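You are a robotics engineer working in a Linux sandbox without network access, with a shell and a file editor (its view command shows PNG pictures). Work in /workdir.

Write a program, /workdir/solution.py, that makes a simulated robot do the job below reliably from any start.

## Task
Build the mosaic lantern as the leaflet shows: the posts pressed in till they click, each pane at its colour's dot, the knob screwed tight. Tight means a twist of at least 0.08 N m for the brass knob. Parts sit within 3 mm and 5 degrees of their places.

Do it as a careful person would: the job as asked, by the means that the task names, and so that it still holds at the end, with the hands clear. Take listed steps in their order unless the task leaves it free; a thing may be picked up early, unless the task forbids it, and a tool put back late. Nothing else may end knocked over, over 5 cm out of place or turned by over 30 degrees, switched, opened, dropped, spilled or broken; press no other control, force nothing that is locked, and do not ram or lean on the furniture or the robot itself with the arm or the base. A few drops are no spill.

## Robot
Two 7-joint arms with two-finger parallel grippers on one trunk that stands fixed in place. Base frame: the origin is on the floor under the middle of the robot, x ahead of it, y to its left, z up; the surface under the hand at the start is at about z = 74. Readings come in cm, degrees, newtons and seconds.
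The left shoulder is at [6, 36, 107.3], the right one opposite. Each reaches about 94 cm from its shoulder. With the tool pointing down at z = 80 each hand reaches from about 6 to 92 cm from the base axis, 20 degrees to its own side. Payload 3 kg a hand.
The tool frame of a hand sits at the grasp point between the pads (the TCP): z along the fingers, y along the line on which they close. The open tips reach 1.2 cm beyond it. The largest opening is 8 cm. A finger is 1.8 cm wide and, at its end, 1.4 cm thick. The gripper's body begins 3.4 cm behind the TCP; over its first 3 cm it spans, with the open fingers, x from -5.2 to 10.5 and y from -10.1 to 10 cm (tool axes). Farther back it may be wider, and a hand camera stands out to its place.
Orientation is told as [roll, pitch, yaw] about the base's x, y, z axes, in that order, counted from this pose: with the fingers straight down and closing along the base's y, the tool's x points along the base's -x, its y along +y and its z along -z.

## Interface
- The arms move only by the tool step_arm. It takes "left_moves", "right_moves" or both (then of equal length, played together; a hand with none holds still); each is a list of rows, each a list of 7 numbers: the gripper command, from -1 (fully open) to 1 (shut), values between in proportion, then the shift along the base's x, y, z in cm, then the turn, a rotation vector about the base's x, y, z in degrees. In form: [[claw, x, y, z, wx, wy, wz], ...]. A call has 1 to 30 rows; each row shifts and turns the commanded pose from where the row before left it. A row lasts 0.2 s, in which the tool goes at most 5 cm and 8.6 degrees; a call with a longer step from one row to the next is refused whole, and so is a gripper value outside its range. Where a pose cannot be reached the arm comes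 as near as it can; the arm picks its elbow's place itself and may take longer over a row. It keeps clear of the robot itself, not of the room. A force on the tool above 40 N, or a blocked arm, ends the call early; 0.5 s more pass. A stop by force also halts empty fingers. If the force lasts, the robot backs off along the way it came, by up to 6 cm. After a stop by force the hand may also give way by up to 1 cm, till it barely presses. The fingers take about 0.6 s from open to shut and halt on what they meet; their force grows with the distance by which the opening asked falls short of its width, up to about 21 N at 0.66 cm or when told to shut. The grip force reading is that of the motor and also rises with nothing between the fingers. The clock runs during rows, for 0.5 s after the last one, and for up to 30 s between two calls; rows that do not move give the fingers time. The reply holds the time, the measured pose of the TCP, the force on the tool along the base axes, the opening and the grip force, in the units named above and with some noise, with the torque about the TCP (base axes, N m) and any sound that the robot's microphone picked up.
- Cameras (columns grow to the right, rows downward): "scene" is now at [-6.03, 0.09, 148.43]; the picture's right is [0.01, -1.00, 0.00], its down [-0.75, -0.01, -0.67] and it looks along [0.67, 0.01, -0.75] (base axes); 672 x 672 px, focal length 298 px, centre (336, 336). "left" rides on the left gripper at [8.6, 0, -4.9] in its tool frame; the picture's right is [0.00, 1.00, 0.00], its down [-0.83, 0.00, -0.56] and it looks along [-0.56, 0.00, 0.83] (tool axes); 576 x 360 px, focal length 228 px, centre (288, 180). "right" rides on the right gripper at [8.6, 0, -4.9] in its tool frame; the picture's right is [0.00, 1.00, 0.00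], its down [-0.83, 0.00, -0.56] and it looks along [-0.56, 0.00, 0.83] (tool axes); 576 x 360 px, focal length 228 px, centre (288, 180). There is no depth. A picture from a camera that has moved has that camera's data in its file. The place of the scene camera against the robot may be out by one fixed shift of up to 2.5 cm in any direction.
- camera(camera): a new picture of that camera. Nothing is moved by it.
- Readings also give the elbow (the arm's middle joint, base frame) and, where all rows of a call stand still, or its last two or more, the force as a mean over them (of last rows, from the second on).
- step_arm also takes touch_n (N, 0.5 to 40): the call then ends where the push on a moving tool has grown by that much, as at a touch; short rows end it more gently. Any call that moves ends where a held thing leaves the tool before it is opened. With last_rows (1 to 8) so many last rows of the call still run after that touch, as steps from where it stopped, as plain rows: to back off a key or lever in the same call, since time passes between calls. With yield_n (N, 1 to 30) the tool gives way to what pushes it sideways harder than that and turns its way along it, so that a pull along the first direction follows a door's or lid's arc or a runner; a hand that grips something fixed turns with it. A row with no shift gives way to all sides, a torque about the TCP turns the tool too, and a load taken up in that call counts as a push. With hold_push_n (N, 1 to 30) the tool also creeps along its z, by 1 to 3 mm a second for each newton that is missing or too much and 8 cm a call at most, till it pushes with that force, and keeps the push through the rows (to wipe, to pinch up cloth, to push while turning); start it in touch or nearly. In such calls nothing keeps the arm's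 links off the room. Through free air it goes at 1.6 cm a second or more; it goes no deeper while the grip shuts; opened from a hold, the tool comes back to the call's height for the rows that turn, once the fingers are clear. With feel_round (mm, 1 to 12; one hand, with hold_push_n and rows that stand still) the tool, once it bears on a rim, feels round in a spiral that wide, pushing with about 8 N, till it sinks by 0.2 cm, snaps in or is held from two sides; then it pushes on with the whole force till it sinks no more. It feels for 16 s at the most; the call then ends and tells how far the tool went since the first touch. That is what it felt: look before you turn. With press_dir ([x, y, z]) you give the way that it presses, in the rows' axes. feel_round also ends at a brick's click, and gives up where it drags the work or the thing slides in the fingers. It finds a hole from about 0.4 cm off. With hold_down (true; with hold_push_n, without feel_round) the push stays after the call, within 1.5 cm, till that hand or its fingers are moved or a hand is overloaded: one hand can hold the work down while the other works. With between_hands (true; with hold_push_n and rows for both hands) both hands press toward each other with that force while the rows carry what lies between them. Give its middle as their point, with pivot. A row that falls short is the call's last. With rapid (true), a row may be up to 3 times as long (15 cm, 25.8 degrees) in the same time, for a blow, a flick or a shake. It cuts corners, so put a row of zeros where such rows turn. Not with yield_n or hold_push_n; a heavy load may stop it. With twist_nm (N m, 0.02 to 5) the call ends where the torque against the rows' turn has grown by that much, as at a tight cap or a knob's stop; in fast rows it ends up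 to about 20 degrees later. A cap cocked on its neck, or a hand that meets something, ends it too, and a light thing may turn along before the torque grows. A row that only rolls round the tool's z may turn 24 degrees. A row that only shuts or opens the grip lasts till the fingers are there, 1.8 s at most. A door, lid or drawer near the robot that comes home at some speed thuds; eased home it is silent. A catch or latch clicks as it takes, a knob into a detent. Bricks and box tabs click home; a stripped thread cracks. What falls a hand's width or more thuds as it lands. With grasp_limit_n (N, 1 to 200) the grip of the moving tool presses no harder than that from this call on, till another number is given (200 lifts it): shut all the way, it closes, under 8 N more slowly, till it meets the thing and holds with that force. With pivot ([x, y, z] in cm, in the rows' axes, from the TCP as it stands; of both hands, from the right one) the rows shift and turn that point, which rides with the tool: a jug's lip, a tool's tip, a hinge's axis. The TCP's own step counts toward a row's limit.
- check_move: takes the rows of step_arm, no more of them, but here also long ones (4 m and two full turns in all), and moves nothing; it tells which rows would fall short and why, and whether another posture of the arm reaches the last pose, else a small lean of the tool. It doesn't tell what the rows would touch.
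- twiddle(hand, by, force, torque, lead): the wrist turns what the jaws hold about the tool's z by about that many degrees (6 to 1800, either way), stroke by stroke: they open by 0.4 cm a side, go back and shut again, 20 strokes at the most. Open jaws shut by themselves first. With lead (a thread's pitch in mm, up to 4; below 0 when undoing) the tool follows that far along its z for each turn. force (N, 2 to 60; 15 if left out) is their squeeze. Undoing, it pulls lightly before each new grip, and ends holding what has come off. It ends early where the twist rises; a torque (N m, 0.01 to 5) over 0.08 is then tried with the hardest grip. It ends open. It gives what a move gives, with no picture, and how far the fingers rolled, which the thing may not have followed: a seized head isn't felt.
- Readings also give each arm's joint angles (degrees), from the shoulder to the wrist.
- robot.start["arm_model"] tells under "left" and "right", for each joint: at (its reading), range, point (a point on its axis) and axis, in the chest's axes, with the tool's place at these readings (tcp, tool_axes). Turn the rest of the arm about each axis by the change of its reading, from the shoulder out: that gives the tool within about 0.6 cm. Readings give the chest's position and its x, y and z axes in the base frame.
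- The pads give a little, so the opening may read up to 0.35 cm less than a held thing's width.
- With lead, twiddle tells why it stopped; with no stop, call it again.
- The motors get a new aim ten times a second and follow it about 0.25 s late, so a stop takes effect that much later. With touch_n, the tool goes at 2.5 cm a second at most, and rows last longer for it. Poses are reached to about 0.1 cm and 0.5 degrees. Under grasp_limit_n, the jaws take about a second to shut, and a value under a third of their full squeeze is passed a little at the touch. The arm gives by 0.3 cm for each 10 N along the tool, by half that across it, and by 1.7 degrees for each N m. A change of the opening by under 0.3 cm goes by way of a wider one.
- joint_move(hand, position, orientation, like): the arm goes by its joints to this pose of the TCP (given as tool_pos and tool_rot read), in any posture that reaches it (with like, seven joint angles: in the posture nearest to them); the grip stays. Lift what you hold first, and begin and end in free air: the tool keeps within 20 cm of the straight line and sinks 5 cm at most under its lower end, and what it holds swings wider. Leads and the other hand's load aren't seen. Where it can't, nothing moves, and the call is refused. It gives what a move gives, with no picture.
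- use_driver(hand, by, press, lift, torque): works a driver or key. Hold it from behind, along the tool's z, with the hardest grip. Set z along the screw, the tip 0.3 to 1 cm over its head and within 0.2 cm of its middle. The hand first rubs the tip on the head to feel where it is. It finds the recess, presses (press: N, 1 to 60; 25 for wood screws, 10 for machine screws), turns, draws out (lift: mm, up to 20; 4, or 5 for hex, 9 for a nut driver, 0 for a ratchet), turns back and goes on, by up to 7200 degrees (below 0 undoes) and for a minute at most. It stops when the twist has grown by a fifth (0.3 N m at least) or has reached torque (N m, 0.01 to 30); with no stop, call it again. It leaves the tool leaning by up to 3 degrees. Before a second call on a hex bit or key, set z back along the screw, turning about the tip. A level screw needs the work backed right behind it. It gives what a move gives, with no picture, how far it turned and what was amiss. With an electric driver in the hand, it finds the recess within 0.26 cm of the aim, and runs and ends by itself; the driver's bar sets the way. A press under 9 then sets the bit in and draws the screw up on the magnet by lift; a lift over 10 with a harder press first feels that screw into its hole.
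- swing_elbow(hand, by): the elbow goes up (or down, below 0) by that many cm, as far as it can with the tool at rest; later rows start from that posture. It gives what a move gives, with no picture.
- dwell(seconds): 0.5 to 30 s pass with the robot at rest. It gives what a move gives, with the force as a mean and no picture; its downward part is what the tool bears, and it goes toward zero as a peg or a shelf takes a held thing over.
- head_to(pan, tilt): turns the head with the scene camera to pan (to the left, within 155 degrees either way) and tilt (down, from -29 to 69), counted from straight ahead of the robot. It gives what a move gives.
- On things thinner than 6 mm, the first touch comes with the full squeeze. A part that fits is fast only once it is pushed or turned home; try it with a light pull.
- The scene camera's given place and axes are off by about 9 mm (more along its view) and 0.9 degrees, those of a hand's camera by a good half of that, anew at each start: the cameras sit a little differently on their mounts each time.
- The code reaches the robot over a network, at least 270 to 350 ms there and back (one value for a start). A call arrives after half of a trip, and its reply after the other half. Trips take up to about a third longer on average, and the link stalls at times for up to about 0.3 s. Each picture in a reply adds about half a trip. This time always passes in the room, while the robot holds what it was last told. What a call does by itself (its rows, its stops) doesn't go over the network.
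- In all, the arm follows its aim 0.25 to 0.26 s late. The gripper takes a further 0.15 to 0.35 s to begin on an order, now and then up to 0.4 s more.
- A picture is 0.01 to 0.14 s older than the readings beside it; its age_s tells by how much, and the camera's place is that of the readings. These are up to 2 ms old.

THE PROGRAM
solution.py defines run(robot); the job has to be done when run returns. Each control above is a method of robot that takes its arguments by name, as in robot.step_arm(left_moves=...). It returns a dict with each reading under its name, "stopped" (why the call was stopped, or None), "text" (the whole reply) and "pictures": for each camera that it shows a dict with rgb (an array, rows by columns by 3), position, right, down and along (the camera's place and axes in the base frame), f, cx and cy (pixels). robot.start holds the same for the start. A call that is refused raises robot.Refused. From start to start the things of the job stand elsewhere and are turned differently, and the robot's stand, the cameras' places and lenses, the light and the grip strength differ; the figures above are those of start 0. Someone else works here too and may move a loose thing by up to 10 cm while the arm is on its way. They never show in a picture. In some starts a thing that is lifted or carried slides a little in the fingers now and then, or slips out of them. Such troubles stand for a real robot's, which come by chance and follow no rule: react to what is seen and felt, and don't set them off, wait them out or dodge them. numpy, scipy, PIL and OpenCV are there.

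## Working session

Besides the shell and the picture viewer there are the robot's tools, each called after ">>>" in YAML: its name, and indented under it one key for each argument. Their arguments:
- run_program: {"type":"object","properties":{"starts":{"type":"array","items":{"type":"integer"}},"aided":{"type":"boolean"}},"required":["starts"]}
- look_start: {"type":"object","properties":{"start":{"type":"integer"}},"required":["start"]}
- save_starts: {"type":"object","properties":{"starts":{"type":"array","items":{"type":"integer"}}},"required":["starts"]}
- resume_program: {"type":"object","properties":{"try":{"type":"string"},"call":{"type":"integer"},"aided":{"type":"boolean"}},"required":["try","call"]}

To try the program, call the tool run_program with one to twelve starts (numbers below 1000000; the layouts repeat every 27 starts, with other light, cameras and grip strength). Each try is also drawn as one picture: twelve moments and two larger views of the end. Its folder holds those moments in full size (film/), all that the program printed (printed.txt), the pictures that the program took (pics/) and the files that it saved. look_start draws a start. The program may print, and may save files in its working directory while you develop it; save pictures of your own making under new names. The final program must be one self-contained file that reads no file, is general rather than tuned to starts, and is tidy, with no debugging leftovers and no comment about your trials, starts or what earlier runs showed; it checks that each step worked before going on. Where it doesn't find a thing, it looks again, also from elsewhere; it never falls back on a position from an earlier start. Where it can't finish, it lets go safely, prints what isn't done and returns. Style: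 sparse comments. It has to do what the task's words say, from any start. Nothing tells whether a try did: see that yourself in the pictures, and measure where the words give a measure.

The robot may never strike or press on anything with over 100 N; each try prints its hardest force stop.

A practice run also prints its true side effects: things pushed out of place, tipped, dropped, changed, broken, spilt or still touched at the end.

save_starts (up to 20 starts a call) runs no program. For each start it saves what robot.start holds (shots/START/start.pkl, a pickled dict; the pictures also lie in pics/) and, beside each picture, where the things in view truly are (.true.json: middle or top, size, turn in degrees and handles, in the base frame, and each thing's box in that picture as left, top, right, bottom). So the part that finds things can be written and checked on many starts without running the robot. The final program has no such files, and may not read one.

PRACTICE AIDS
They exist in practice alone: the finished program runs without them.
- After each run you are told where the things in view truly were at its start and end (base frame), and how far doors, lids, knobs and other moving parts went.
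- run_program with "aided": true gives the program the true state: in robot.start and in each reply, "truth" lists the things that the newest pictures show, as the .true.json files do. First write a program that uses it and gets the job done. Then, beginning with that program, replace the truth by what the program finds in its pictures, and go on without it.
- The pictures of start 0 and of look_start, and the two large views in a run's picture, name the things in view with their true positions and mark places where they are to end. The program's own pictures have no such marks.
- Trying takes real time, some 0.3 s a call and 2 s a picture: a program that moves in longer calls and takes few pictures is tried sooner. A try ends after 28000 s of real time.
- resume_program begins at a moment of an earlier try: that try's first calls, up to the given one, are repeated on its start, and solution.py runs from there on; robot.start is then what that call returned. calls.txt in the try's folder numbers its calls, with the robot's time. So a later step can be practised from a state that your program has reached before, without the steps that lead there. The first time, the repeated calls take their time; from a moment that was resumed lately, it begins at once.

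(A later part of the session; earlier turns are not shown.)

View /tmp/a.png

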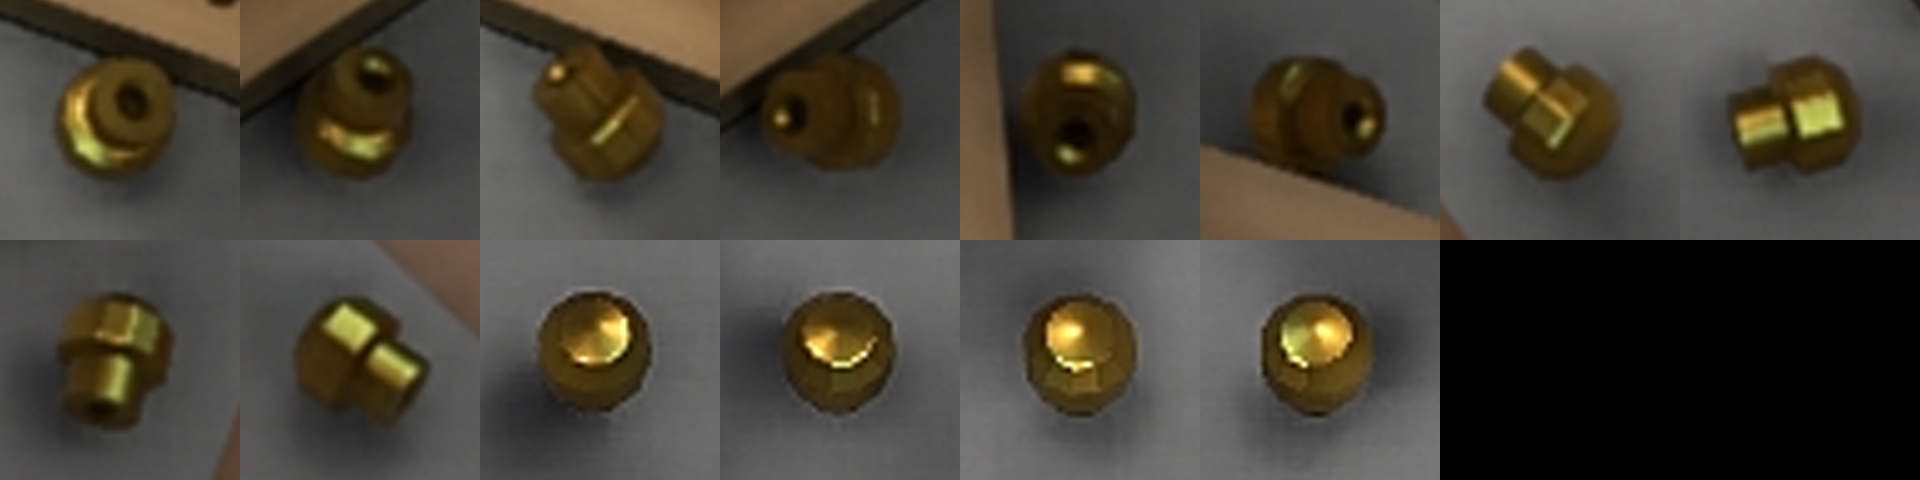

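```bash
cd /workdir; ls; cat build.sh; wc -l src/*
```

```text
__pycache__
build.sh
dev
lay.py
pics
runs
shots
solution.py
src
start0
#!/bin/bash
# usage: build.sh [final|debug]
cd /workdir
cat src/a_geom.py src/b_*.py src/c_arm.py src/d_*.py > solution.py
[ "$1" != final ] && cat src/z_debug.py >> solution.py
[ -n "$2" ] && cat "$2" >> solution.py
python -m py_compile solution.py && wc -l solution.py
  239 src/a_geom.py
  212 src/b_vision.py
  207 src/b_wshape.py
  214 src/c_arm.py
  199 src/d_1scene.py
  346 src/d_2hands.py
  146 src/d_3rescue.py
  210 src/d_4job.py
   75 src/z_debug.py
 1848 total
```

```bash
cd /workdir; cat src/a_geom.py src/b_vision.py src/b_wshape.py
```

```text
"""Builds the mosaic lantern: candle, six posts, six panes, roof, knob. Units: cm, degrees, newtons."""
import collections
import contextlib
import copy
import itertools

import cv2
import numpy as np
from scipy.optimize import least_squares
from scipy.spatial import ConvexHull, cKDTree
from scipy.spatial.transform import Rotation

TABLE = 74.0
RIM = 1.8  # height of the base and of both holders
TRAVEL = TABLE + 23.5  # a carried part clears everything with the TCP at this height
PANE_ORDER = ("yellow", "green", "purple")
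UP = np.array([0.0, 0.0, 1.0])
FINGERS_DOWN = np.diag([-1.0, 1.0, -1.0, 1.0])


class Trouble(Exception):
    """A step could not be finished."""


class Hopeless(Trouble):
    """Trying again would not help."""


class Lost(Trouble):
    """A part is not where it should be."""

    def __init__(self, part, how):
        super().__init__(f"the {part} {how}")
        self.part = part


# ---------------------------------------------------------------- geometry (poses are 4x4 matrices)

def shift(x=0.0, y=0.0, z=0.0):
    pose = np.eye(4)
    pose[:3, 3] = x, y, z
    return pose


def turn(x=0.0, y=0.0, z=0.0):
    pose = np.eye(4)
    pose[:3, :3] = cv2.Rodrigues(np.radians([x, y, z]))[0]
    return pose


def inverse(pose):
    return np.linalg.inv(pose)


def apply(pose, points):
    return np.asarray(points, float) @ pose[:3, :3].T + pose[:3, 3]


def motions(steps):
    """One pose for each row of three shifts and three turns."""
    poses = np.tile(np.eye(4), (len(steps), 1, 1))
    poses[:, :3, :3] = Rotation.from_rotvec(steps[:, 3:], degrees=True).as_matrix()
    poses[:, :3, 3] = steps[:, :3]
    return poses


def turn_between(start, end):
    return Rotation.from_matrix(end[:3, :3] @ start[:3, :3].T).as_rotvec(degrees=True)


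def heading(vector):
    return np.degrees(np.arctan2(vector[1], vector[0]))


def direction(yaw):
    return np.array([np.cos(np.radians(yaw)), np.sin(np.radians(yaw)), 0.0])


def spot(pose):
    return pose[:3, 3].copy()


def gap(a, b):
    return float(np.hypot(a[0] - b[0], a[1] - b[1]))


def unit(vector):
    return vector / max(np.linalg.norm(vector), 1e-9)


def tool_at(position, yaw, tilt=0.0):
    """The tool pointing down, leaning by tilt toward the side its camera looks to."""
    return shift(*position) @ turn(z=yaw) @ turn(y=-tilt) @ FINGERS_DOWN


def at_height(pose, z):
    return shift(z=z - pose[2, 3]) @ pose


def levelled(pose):
    return shift(*spot(pose)) @ turn(z=heading(pose[:3, 0]))


def lean(pose):
    return np.degrees(np.arccos(np.clip(pose[2, 2], -1, 1)))


def righting(axis, point):
    """The least turn about the point that makes this axis vertical."""
    hinge = np.cross(axis, UP * np.sign(axis[2]))
    return shift(*point) @ turn(*unit(hinge) * np.degrees(np.arcsin(min(1, np.linalg.norm(hinge))))) @ shift(*-point)


def rings(*profile, sides=24):
    angles = np.radians(30 + np.arange(sides) * 360 / sides)
    return np.array([[r * np.cos(a), r * np.sin(a), z] for r, z in profile for a in angles])


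def box_corners(box):
    return np.array(list(itertools.product(*np.transpose(box))), float)


def block(x, y, height):
    return box_corners([(-x, -y, 0), (x, y, height)])


def faces(piece):
    return np.unique(ConvexHull(piece).equations.round(4), axis=0)


def skin(pieces, spacing=0.6):
    """Points spread over the surface of convex pieces."""
    points = []
    for piece in pieces:
        for corners in piece[ConvexHull(piece).simplices]:
            n = int(np.ptp(corners, axis=0).max() / spacing) + 2
            weights = np.array([(i, j, n - i - j) for i in range(n + 1) for j in range(n + 1 - i)]) / n
            points.append(weights @ corners)
    points = np.concatenate(points)
    return points[np.unique(np.round(points / spacing), axis=0, return_index=True)[1]]


# ---------------------------------------------------------------- the kit

# Convex pieces of each part, standing on its origin.
SHAPES = {
    "base": [rings((7.8, 0), (7.8, 0.8), (7.5, RIM), sides=6)],
    "candle": [rings((1.8, 0), (1.9, 0.1), (1.9, 4.9), (1.85, 5.0)), rings((0.1, 5.0), (0.35, 5.6), (0.05, 6.6), sides=6)],
    "post": [rings((0.47, 1.1), (0.55, 1.2), (0.55, 10.15), (0.42, 10.3)), rings((0.22, 0), (0.3, 0.1), (0.3, 1.1))],
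    "pane": [block(2.17, 0.2, 10.0)],
    "roof": [rings((7.4, 0), (7.9, 1.0), (7.9, 1.2), (2.4, 3.6), sides=6), rings((1.92, 3.6), (1.92, 5.5))],
    "knob": [rings((0.8, 0.55), (1.22, 1.1), (1.25, 1.9), (0.8, 2.5), (0.05, 2.7)), rings((0.82, 0), (0.8, 0.55))],
    "holder": [block(6.8, 4.2, RIM)],
    "rack": [block(3.3, 10.8, RIM)],
}
SKINS = {kind: skin(pieces) for kind, pieces in SHAPES.items()}
FACES = {kind: [faces(piece) for piece in pieces] for kind, pieces in SHAPES.items()}
CORES = {  # points just inside the parts that can fall
    "candle": rings((1.5, 0.4), (1.5, 2.5), (1.5, 4.6), sides=6),
    "post": np.linspace(0.6, 10, 16)[:, None] * UP,
    "pane": np.array([(x, 0, z) for x in (-1.9, 0, 1.9) for z in np.linspace(0.3, 9.7, 7)]),
    "roof": rings((7.3, 0.9), (4.5, 2.0), (1.5, 5.1), sides=6),
    "knob": rings((0.5, 0.3), (0.95, 1.5), (0.3, 2.3), sides=5),
}
STUFFS = {"base": "iron", "roof": "iron", "post": "yellow", "knob": "yellow", "candle": "wax", "pane": "glass",
          "holder": "wood", "rack": "wood"}

# Height of the grasp on the part, width between the pads there, opening for the approach.
GRASPS = {
    "candle": (3.5, 3.72, 6.0),
    "post": (8.0, 1.04, 2.4),
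    "pane": (8.4, 0.37, 1.7),
    "roof": (4.9, 3.8, 6.0),
    "knob": (1.6, 2.4, 4.5),
}
SPINS = {"pane": (0, 180), "roof": range(0, 360, 60)}
ANY_SPIN = range(0, 360, 15)

# Places in the base's frame, whose x axis runs through a dot.
DOTS = np.array([6.045 * direction(60 * k) + (RIM + 0.01) * UP for k in range(6)])
DOT_RADIUS = 0.38
RECESS = shift(z=0.6)
HOLES = [turn(z=30 + 60 * k) @ shift(6.0, 0, 0.7) for k in range(6)]
SLOTS = [turn(z=60 * k) @ shift(5.2, 0, 0.6) @ turn(z=90) for k in range(6)]
EAVES = shift(z=10.15)

# Places of the knob in the roof's frame: where it first bears, and screwed down.
STUD, CAP = shift(z=6.25), shift(z=5.7)
THREAD = 2160  # degrees from the one to the other

# Places in the holders' frames.
HOLDER_HOLES = [shift(x, y, 0.7) for x in (-5, 0, 5) for y in (-2.5, 2.5)]
RACK_SLOTS = [shift(0, 3.6 * k - 9, 0.4) for k in range(6)]


class Part:
    def __init__(self, kind, pose=None, colour=None):
        self.kind, self.pose, self.colour = kind, pose, colour
        self.carrier = None  # the holder or the base, while it sits in one
        self.origin = None  # the holder that it came in, and its seat there
        self.fallen = False

    def __str__(self):
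        return f"{self.colour} {self.kind}" if self.colour else self.kind

    @property
    def stuff(self):
        return self.colour or STUFFS[self.kind]

    def at(self, pose):
        return Part(self.kind, pose, self.colour)

    @property
    def position(self):
        return spot(self.pose)

    @property
    def height(self):
        return SHAPES[self.kind][0][:, 2].max()

    @property
    def middle(self):
        return apply(self.pose, UP * self.height / 2)

    @property
    def upright(self):
        return self.pose[2, 2] > 0.9

    @property
    def lowest(self):
        return min(apply(self.pose, piece)[:, 2].min() for piece in SHAPES[self.kind])

    def surface(self):
        return apply(self.pose, SKINS[self.kind])

    def ways_up(self):
        """Its pose and, for a lying pane, the one with the other end as its foot."""
        return [self.pose] + [self.pose @ shift(z=self.height) @ turn(y=180)] * (self.kind == "pane" and not self.upright)


# ---------------------------------------------------------------- pictures

CAMERA_PLACE = np.array([8.6, 0.0, -4.9])
WORK_AREA = ((48.0, 92.0), (-48.0, 50.0))
TINTS = {"yellow": (0.5, 0.5, -1.0), "green": (-1.0, 1.0, 0.0), "purple": (0.0, -1.0, 1.0)}


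def ramp(values, start, end):
    return np.clip((values - start) / (end - start), 0, 1)


def sample(image, pixels):
    flat = np.nan_to_num(pixels.reshape(-1, 2)).clip(-1e4, 1e4).astype(np.float32)
    padded = np.resize(flat, (len(flat) // 1024 + 1, min(1024, len(flat) + 1), 2))
    values = cv2.remap(image, padded, None, cv2.INTER_LINEAR).reshape(-1, *image.shape[2:])
    return values[:len(flat)].reshape(pixels.shape[:-1] + image.shape[2:])


def level_grid(xs, ys, z):
    return np.stack(np.broadcast_arrays(xs[:, None], ys[None, :], z), axis=-1)


def sort_colours(rgb):
    red, green, blue = np.log(rgb + 0.05).transpose(2, 0, 1)
    reddish, warm, light = red - green, green - blue, rgb[..., 1]
    faint = cv2.medianBlur(warm, 5)
    maps = {
        "yellow": ramp(warm, 0.3, 0.8) * ramp(reddish, -0.15, 0.05),
        "green": ramp(reddish, -0.12, -0.32) * ramp(warm, -0.1, 0.08),
        "purple": ramp(warm, -0.18, -0.5) * ramp(reddish, -0.1, 0.1),
        "wood": ramp(np.minimum(reddish, warm), 0.08, 0.2) * ramp(warm, 0.75, 0.5),
        "wax": ramp(faint, 0.02, 0.05) * ramp(faint, 0.22, 0.14) * ramp(reddish, -0.08, -0.02) * ramp(light, 0.35, 0.55),
        "iron": np.maximum(ramp(light, 0.75, 0.45), ramp(faint, -0.015, -0.05) * ramp(light, 1.1, 0.8))
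        * ramp(np.hypot(reddish, warm), 0.35, 0.2),
    }
    return dict(maps, glass=np.maximum.reduce([maps[colour] for colour in TINTS]))


def pierced(planes, pose, eye, points, reach):
    """Which rays from the eye meet a convex piece within reach times the way to their point."""
    eye, points = apply(inverse(pose), eye), apply(inverse(pose), points)
    slopes = (points - eye) @ planes[:, :3].T
    crossings = (0.05 - planes[:, :3] @ eye - planes[:, 3]) / np.where(np.abs(slopes) < 1e-9, 1e-9, slopes)
    first = np.where(slopes < 0, crossings, 0).max(axis=1)
    return first < np.where(slopes >= 0, crossings, reach).min(axis=1).clip(None, reach)


class Lens:
    """What is learnt about one camera: how it sits on its mount and how it shows the grey mat."""

    def __init__(self):
        self.offset = np.eye(4)
        self.grey = None


class View:
    def __init__(self, picture, arm):
        self.lens, self.tool, self.opening = arm.lens, arm.pose.copy(), arm.width
        self.mount = shift(*apply(arm.pose, CAMERA_PLACE))
        axes = np.transpose([picture["right"], picture["down"], picture["along"]])
        self.mount[:3, :3] = Rotation.from_matrix(axes).as_matrix()
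        self.focal, self.centre = picture["f"], np.array([picture["cx"], picture["cy"]]) - 0.5
        self.rgb = cv2.GaussianBlur(picture["rgb"].astype(np.float32), (0, 0), 0.6)
        self.size = np.array(self.rgb.shape[1::-1])
        if self.lens.grey is None:
            self.lens.grey = self.mat_colour()
        self.rgb /= self.lens.grey
        self.maps = {}
        self.shade = 1.2 if arm.load and arm.load.kind != "knob" else -np.inf  # a load shows well only past the fingertips
        self.fingers = [faces(box_corners(box)) for box in hand_boxes(arm.width)[:4]]

    def mat_colour(self):
        colours = sample(self.rgb, self.project(level_grid(np.arange(54.0, 86), np.arange(-22.0, 22), TABLE)))
        colours = colours[np.ptp(colours, axis=-1) < 0.2 * colours.max(axis=-1)]
        return np.median(colours[colours.mean(axis=1) > 0.7 * np.percentile(colours, 80)], axis=0)

    @property
    def camera(self):
        return self.mount @ self.lens.offset

    def project(self, points):
        camera = self.camera
        local = (points - camera[:3, 3]) @ camera[:3, :3]
        return local[..., :2] / np.maximum(local[..., 2:], 0.5) * self.focal + self.centre

    def shows(self, pixels, border=2):
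        return ((pixels > border) & (pixels < self.size - 1 - border)).all(axis=-1)

    def sees(self, points, parts, owner=None, piece=None):
        """Which points (of a piece of the owner) are neither hidden nor seen against the owner's stuff."""
        eye, free = spot(self.camera), self.shows(self.project(points), 4)
        for planes in self.fingers:
            free &= ~pierced(planes, self.tool, eye, points, 1)
        for part in parts:
            for k, planes in enumerate(FACES[part.kind]):
                if part is not owner or k != piece:
                    alike = owner and part.stuff == owner.stuff and not (part is owner and part.kind == "post")
                    free &= ~pierced(planes, part.pose, eye, points, 9 if alike else 0.99)
        return free

    def imagined(self, tool):
        """The geometry of a view from another pose of the same hand."""
        view = copy.copy(self)
        view.tool, view.mount = tool, tool @ inverse(self.tool) @ self.mount
        return view

    def tint(self, colour):
        return self.rgb @ np.float32(TINTS[colour])

    def likeness(self, stuff, blur):
        """How much each pixel looks like this stuff, from 0 to 1."""
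        if not self.maps:
            self.maps = {(name, 0): image for name, image in sort_colours(self.rgb).items()}
        if (stuff, blur) not in self.maps:
            self.maps[stuff, blur] = cv2.GaussianBlur(self.maps[stuff, 0], (0, 0), blur)
        return self.maps[stuff, blur]

    def cover(self, parts, floor):
        """A mask of what the fingers and these parts hide of a level floor."""
        pieces = [apply(part.pose, piece).clip((-np.inf, -np.inf, floor), None)
                  for part in parts for piece in SHAPES[part.kind]]
        pieces += [apply(self.tool, box_corners(box)) for box in hand_boxes(self.opening)[:4]]
        mask = np.zeros(self.rgb.shape[:2], np.float32)
        for piece in pieces:
            if apply(inverse(self.camera), piece)[:, 2].min() > 0.5:
                cv2.fillConvexPoly(mask, cv2.convexHull(self.project(piece).round().astype(np.int32)), 1.0)
        return mask


# ---------------------------------------------------------------- the base, found by its six dots

def dot_maps(views, xs, ys):
    """For each colour, how much each place at the height of the dots looks like a dot."""
    step = xs[1] - xs[0]
    offsets = np.arange(-round(1 / step), round(1 / step) + 1) * step
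    radius = np.hypot(offsets[:, None], offsets)
    disc, ring = radius < 0.28, np.abs(radius - 0.8) < 0.15
    grid = level_grid(xs, ys, TABLE + RIM)
    maps = {colour: np.zeros(grid.shape[:2], np.float32) for colour in TINTS}
    for view in views:
        flat = sample(view.rgb, view.project(grid))
        around = cv2.filter2D(np.ptp(flat, axis=2), -1, ring / ring.sum())
        for colour, weights in TINTS.items():
            inside = cv2.filter2D(flat @ np.float32(weights), -1, disc / disc.sum())
            maps[colour] = np.maximum(maps[colour], ramp(inside - 1.3 * around, 0.02, 0.2))
    return maps


def search_base(views, area, colours=None, yaws=range(0, 60, 3)):
    """The pose at which the dots show best, and the colour of each dot."""
    step, margin = 0.15, 42
    xs, ys = (np.arange(low - margin * step, high + margin * step, step) for low, high in area)
    maps = {colour: cv2.GaussianBlur(m, (0, 0), 1.0) for colour, m in dot_maps(views, xs, ys).items()}
    patterns = [colours] if colours else [list(order) * 2 for order in itertools.permutations(TINTS)]
    best = (-1, None, None)
    for yaw, pattern in itertools.product(yaws, patterns):
        places = margin + np.round(apply(turn(z=yaw), DOTS)[:, :2] / step).astype(int)
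        votes = sum(maps[colour][i:i + len(xs) - 2 * margin, j:j + len(ys) - 2 * margin]
                    for colour, (i, j) in zip(pattern, places))
        i, j = np.unravel_index(votes.argmax(), votes.shape)
        if votes[i, j] > best[0]:
            best = (votes[i, j], shift(xs[margin + i], ys[margin + j], TABLE) @ turn(z=yaw), pattern)
    return best[1:]


def sight_dots(view, pose, colours, others=()):
    """(number, pixel) of each dot that shows whole and round near where the pose has it."""
    offsets = np.arange(-15, 16) * 0.05
    grid = level_grid(offsets, offsets, 0.0)
    radius = np.linalg.norm(grid, axis=-1)
    hidden, found = view.cover(others, TABLE + RIM), []
    for k, centre in enumerate(apply(pose, DOTS)):
        tint = view.tint(colours[k])
        for _ in range(5):
            pixels = view.project(centre + grid)
            patch = sample(tint, pixels) * (1 - sample(hidden, pixels))
            peak = max(np.percentile(patch[radius < 0.4], 85), 1e-3)
            weights = ramp(patch / peak, 0.35, 0.75) * (radius < 0.58)
            centre = centre + np.tensordot(weights, grid) / max(weights.sum(), 1e-6)
        near = pixels[radius < 0.42]
        fill = weights.sum() * 0.05 ** 2 / (np.pi * DOT_RADIUS ** 2)
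        alone = np.percentile(patch[np.abs(radius - 0.65) < 0.06], 75) < 0.4 * peak
        if peak > 0.08 and 0.7 < fill < 1.35 and alone and view.shows(near).all() and not sample(hidden, near).any():
            found.append((k, view.project(centre)))
    return found


def dot_errors(sightings, pose):
    dots = apply(pose, DOTS)
    return np.concatenate([view.project(dots[k]) - pixel for view, seen in sightings for k, pixel in seen])


def slid(pose, by):
    return shift(by[0], by[1]) @ pose @ turn(z=by[2])


def fit_base(sightings, pose):
    """The pose that explains the sighted dots, and the typical error left in pixels."""
    result = least_squares(lambda by: dot_errors(sightings, slid(pose, by)), np.zeros(3), loss="cauchy", f_scale=0.4)
    return slid(pose, result.x), np.percentile(np.abs(result.fun), 75)


def fit_lenses(lenses, sightings, pose):
    """Finds the cameras' true seats on their mounts from views of a base that stood still."""
    def errors(values):
        for lens, seat in zip(lenses, motions(values[3:].reshape(-1, 6))):
            lens.offset = seat
        return np.r_[values[3:] * 0.2, dot_errors(sightings, slid(pose, values))]

    result = least_squares(errors, np.zeros(3 + 6 * len(lenses)), loss="soft_l1", f_scale=0.25)
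    return slid(pose, result.x), np.percentile(np.abs(errors(result.x)[6 * len(lenses):]), 85)


# ---------------------------------------------------------------- parts, found by their outlines

def contour(view, corners, count=100):
    """Points along the outline of a convex piece as the camera sees it, and their outward normals in the picture."""
    pixels = view.project(corners)
    ring = cv2.convexHull(pixels.astype(np.float32), returnPoints=False)[:, 0]
    ring = np.r_[ring, ring[0]]
    sides = np.diff(pixels[ring], axis=0)
    lengths = np.linalg.norm(sides, axis=1) + 1e-6
    ends = np.r_[0, lengths.cumsum()]
    marks = np.arange(0.3, ends[-1], max(1.5, ends[-1] / count))
    side = np.searchsorted(ends, marks) - 1
    points = np.transpose([np.interp(marks, ends, axis) for axis in corners[ring].T])
    return points, (sides[:, ::-1] * (1, -1) / lengths[:, None])[side]


class Outline:
    """What one view should show of the edges of some parts, to be tried at nearby places."""

    def __init__(self, view, parts, others, count=100):
        """With None for the others, nothing is taken to be hidden."""
        self.view, self.strokes, self.length = view, [], 0
        for part in parts:
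            whole = not part.upright or part.kind == "knob" or part.kind == "post" and part.pose[2, 3] > TABLE + RIM
            for k, piece in enumerate(SHAPES[part.kind][:2 if whole else 1]):
                corners = apply(part.pose, piece)
                if apply(inverse(view.camera), corners)[:, 2].min() < 0.5:
                    continue
                points, normals = contour(view, corners, count)
                lit = apply(inverse(view.tool), points)[:, 2] > view.shade
                points, normals = points[lit], normals[lit]
                self.length += len(points)
                if others is not None:
                    free = view.sees(points, (*parts, *others), part, k)
                    points, normals = points[free], normals[free]
                if len(points):
                    self.strokes.append(("yellow" if k and part.kind == "candle" else part.stuff, points, normals))

    def places(self, points, moves):
        return self.view.project(points @ moves[:, :3, :3].transpose(0, 2, 1) + moves[:, None, :3, 3])

    def contrast(self, moves, blur):
        """For each move and each point, how much more the inside is like the part than the outside."""
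        view, columns = self.view, [np.zeros((len(moves), 0))]
        for stuff, points, normals in self.strokes:
            pixels, across = self.places(points, moves), (blur + 1.3) * normals
            image = view.likeness(stuff, blur)
            step = sample(image, pixels - across) - sample(image, pixels + across)
            columns.append(np.where(view.shows(pixels), step, np.nan))
        return np.hstack(columns)

    def sharpness(self, moves):
        columns = [np.zeros((len(moves), 0))]
        for _, points, normals in self.strokes:
            pixels = self.places(points, moves)
            step = sample(self.view.rgb, pixels - 0.8 * normals) - sample(self.view.rgb, pixels + 0.8 * normals)
            columns.append(np.linalg.norm(step, axis=-1).clip(0, 0.7))
        return np.hstack(columns)

    def travel(self, moves):
        """How many pixels each move shifts each point across the outline."""
        columns = [((self.places(points, moves) - self.view.project(points)) * normals).sum(axis=-1)
                   for _, points, normals in self.strokes]
        return np.abs(np.hstack([np.zeros((len(moves), 0))] + columns))


def moved(parts, move):
    return [part.at(move @ part.pose) for part in parts]


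def share(steps):
    return np.nansum(steps, axis=1) / np.maximum(np.isfinite(steps).sum(axis=1), 0.45 * steps.shape[1] + 1)


def match(views, parts, others):
    """How well the views bear these parts out, from 0 to about 1."""
    outlines = [Outline(view, parts, others) for view in views]
    steps = np.hstack([outline.contrast(np.eye(4)[None], 1) for outline in outlines])
    return np.nansum(steps) / max(np.isfinite(steps).sum(), 0.25 * max(outline.length for outline in outlines), 1)


def refine(views, parts, others, frame, spans):
    """The move that lays the parts' outline best on the views; spans limit its shifts and turns in this frame."""
    spans, free, best = np.array(spans, float), np.flatnonzero(spans), np.zeros(6)
    ticks = np.linspace(-1, 1, {1: 41, 2: 15, 3: 9, 4: 5}.get(len(free), 3))
    grid = np.zeros((len(ticks) ** len(free), 6))
    grid[:, free] = list(itertools.product(ticks, repeat=len(free)))
    reach = spans.copy()
    for _ in range(12):
        def moves(steps):
            return frame @ motions(best + steps) @ inverse(motions(best[None])[0]) @ inverse(frame)

        here = moved(parts, frame @ motions(best[None])[0] @ inverse(frame))
        outlines = [Outline(view, here, others, 200 // len(parts) + 40) for view in views]
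        travel = np.hstack([outline.travel(moves(np.diag(reach * (ticks[1] - ticks[0]))[free])) for outline in outlines])
        if travel.shape[1] < 8:
            break
        coarseness = travel.max(axis=1)
        blur = int(np.clip(coarseness.max() / 2 + 0.5, 1, 8))
        weights = (travel ** 2 / ((travel ** 2).sum(axis=1, keepdims=True) + 1e-9)).sum(axis=0)
        steps = (best + grid * reach).clip(-spans, spans) - best
        scores = np.nan_to_num(np.hstack([outline.contrast(moves(steps), blur) for outline in outlines]))
        if coarseness.max() < 1.1:
            scores = ramp(scores, 0, 0.6) * np.hstack([outline.sharpness(moves(steps)) for outline in outlines])
        best = best + steps[(scores @ weights - 1e-3 * (grid ** 2).sum(axis=1)).argmax()]
        if coarseness.max() < 0.3:
            break
        reach[free] *= np.where(coarseness > 0.4 * coarseness.max(), max(0.3, 0.62 - 0.03 * len(ticks)), 1)
    return frame @ motions(best[None])[0] @ inverse(frame)


def search(views, parts, others, yaws):
    """Where in the work area these parts, given about the origin, show best: (match, move)."""
    offsets = level_grid(np.arange(-4, 4, 0.5), np.arange(-4, 4, 0.5), 0.0).reshape(-1, 3)
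    moves = motions(np.c_[offsets, 0 * offsets])
    rivals = [part.surface()[::4, :2] for part in others if part.stuff == parts[0].stuff]
    room = 0.4 * np.ptp(SHAPES[parts[0].kind][0][:, :2], axis=0).min()
    found = []
    for centre in level_grid(*(np.arange(low + 4, high, 8) for low, high in WORK_AREA), TABLE).reshape(-1, 3):
        places = centre + offsets + parts[0].middle[2] * UP
        likely = np.max([sample(view.likeness(parts[0].stuff, 2), view.project(places)) for view in views], axis=0) > 0.2
        for points in rivals:
            likely &= np.linalg.norm(places[:, None, :2] - points, axis=-1).min(axis=1) > room
        for yaw in yaws if likely.any() else ():
            pose = shift(*centre) @ turn(z=yaw)
            outlines = [Outline(view, moved(parts, pose), None, 16 + 32 // len(parts)) for view in views]
            scores = share(np.hstack([outline.contrast(moves[likely], 2) for outline in outlines]))
            found.append((scores.max(), moves[likely][scores.argmax()] @ pose))
    found.sort(key=lambda item: -item[0])
    tried, best = [], (0, None)
    for _, pose in found:
        if len(tried) < 4 and all(gap(spot(pose), place) > 2.5 for place in tried):
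            tried.append(spot(pose))
            pose = refine(views, moved(parts, pose), others, pose, (0.8, 0.8, 0, 0, 0, 8 * (len(yaws) > 1))) @ pose
            best = max(best, (match(views, moved(parts, pose), others), pose), key=lambda item: item[0])
    return best


def tipped(view, pane):
    """The pose to which a seated pane has tipped: its top face shows as a smooth strip between two edges."""
    across = np.arange(-50, 51) * 0.025
    patch = np.log(0.3 + sample(view.rgb, view.project(apply(pane.pose, level_grid(np.linspace(-1.5, 1.5, 21), across, 10.0)))))
    profile = np.median(patch, axis=0)
    edges = np.linalg.norm(profile[6:] - profile[:-6], axis=1)
    rough = np.convolve(np.abs(np.diff(patch, axis=0)).mean(axis=(0, 2)), np.ones(7) / 7, "same")[10:-10]
    scores = np.sqrt(edges[14:] * edges[:-14]) * ramp(profile[10:-10] @ TINTS[pane.colour], 0, 0.1) / (0.01 + rough)
    return pane.pose @ turn(x=-np.degrees(across[10 + scores.argmax()] / 10))


# ---------------------------------------------------------------- fallen parts, found where all views agree

def evidence(view, part, others):
    """For each pixel: 1 where it shows the part's stuff that no other part explains, below 0 where the part cannot be.

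    The first layer holds for points above the holders' tops, the second for points that these can hide."""
    rivals, tall, low = (cv2.dilate(view.cover(parts, TABLE), np.ones((5, 5))) for parts in (
        [other for other in others if other.stuff == part.stuff], [other for other in others if other.kind in GRASPS], others))
    likeness = (view.likeness(part.stuff, 1) - view.likeness("wood", 1)).clip(0) * (1 - rivals)
    return np.dstack([likeness - 0.7 * (1 - likeness) * (1 - np.maximum(screens, rivals)) for screens in (tall, low)])


def likely_poses(views, part, others):
    """Poses of the part's middle that put its inside on the evidence of all views, best first."""
    maps, random = [evidence(view, part, others) for view in views], np.random.default_rng(len(views))
    core = CORES[part.kind] - part.at(np.eye(4)).middle

    def support(points):
        votes = sum(sample(image, view.project(points)) for view, image in zip(views, maps)) / len(views)
        return np.where(points[..., 2] > TABLE + RIM, votes[..., 0], votes[..., 1]) - 2 * (TABLE + 0.1 - points[..., 2]).clip(0)

    def merit(poses):
        return support(core @ poses[..., :3, :3].swapaxes(-1, -2) + poses[..., None, :3, 3]).mean(axis=-1)

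    places = np.concatenate([level_grid(*(np.arange(*span, 0.5) for span in WORK_AREA), TABLE + z).reshape(-1, 3)
                             for z in np.arange(0.3, 18, 0.7)])
    weights = support(places).clip(0) ** 3 + 1e-12
    a, b, c = random.choice(places, (3, 40000), p=weights / weights.sum()) + random.normal(0, 0.15, (3, 40000, 3))
    near = np.flatnonzero(np.linalg.norm(a - b, axis=1) < 10)[:5000]
    axes = np.linalg.qr(np.stack([b - a, c - a, np.cross(b - a, c - a)], axis=-1)[near])[0][..., [1, 2, 0]]
    poses = np.tile(np.eye(4), (len(near), 1, 1))
    poses[:, :3, :3], poses[:, :3, 3] = axes * np.linalg.det(axes)[:, None, None], (a + b)[near] / 2
    poses = poses[np.argsort(-merit(poses))[:80]]
    for scale in np.geomspace(1, 0.1, 24):
        steps = random.normal(size=(len(poses), 24, 6)) * scale * (0.5, 0.5, 1.5, 9, 9, 25)
        steps[:, 0] = 0
        trials = poses[:, None] @ motions(steps.reshape(-1, 6)).reshape(len(poses), -1, 4, 4)
        poses = trials[np.arange(len(poses)), merit(trials).argmax(axis=1)]
    return poses[np.argsort(-merit(poses))]


def search_fallen(views, part, others):
    """How a part lies or leans anywhere in the work area: (match, pose)."""
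    middle = shift(*part.at(np.eye(4)).middle)
    flips = [turn(x=angle) for angle in ((0, 90, 180, 270) if part.kind == "knob" else (0, 180))]
    spans = (0.5, 0.5, 1.2, *(2 * [30 if part.kind == "knob" else 6]), 10 * (part.kind in SPINS))
    tried, best = [], (0, None)
    for pose in likely_poses(views, part, others):
        if len(tried) < 3 and all(np.linalg.norm(spot(pose - p)) > 1.5 or abs(pose[:3, 2] @ p[:3, 2]) < 0.95 for p in tried):
            tried.append(pose)
            for trial in (part.at(pose @ flip @ inverse(middle)) for flip in flips):
                for _ in range(2 * (trial.pose[2, 2] > (0 if part.kind == "pane" else -0.8))):
                    trial.pose = refine(views, [trial], others, trial.pose @ middle, spans) @ trial.pose
                    sunk = max(0, TABLE - 0.2 - trial.lowest)
                    best = max(best, (match(views, [trial], others) - 0.3 * sunk, trial.pose), key=lambda item: item[0])
    return best
```

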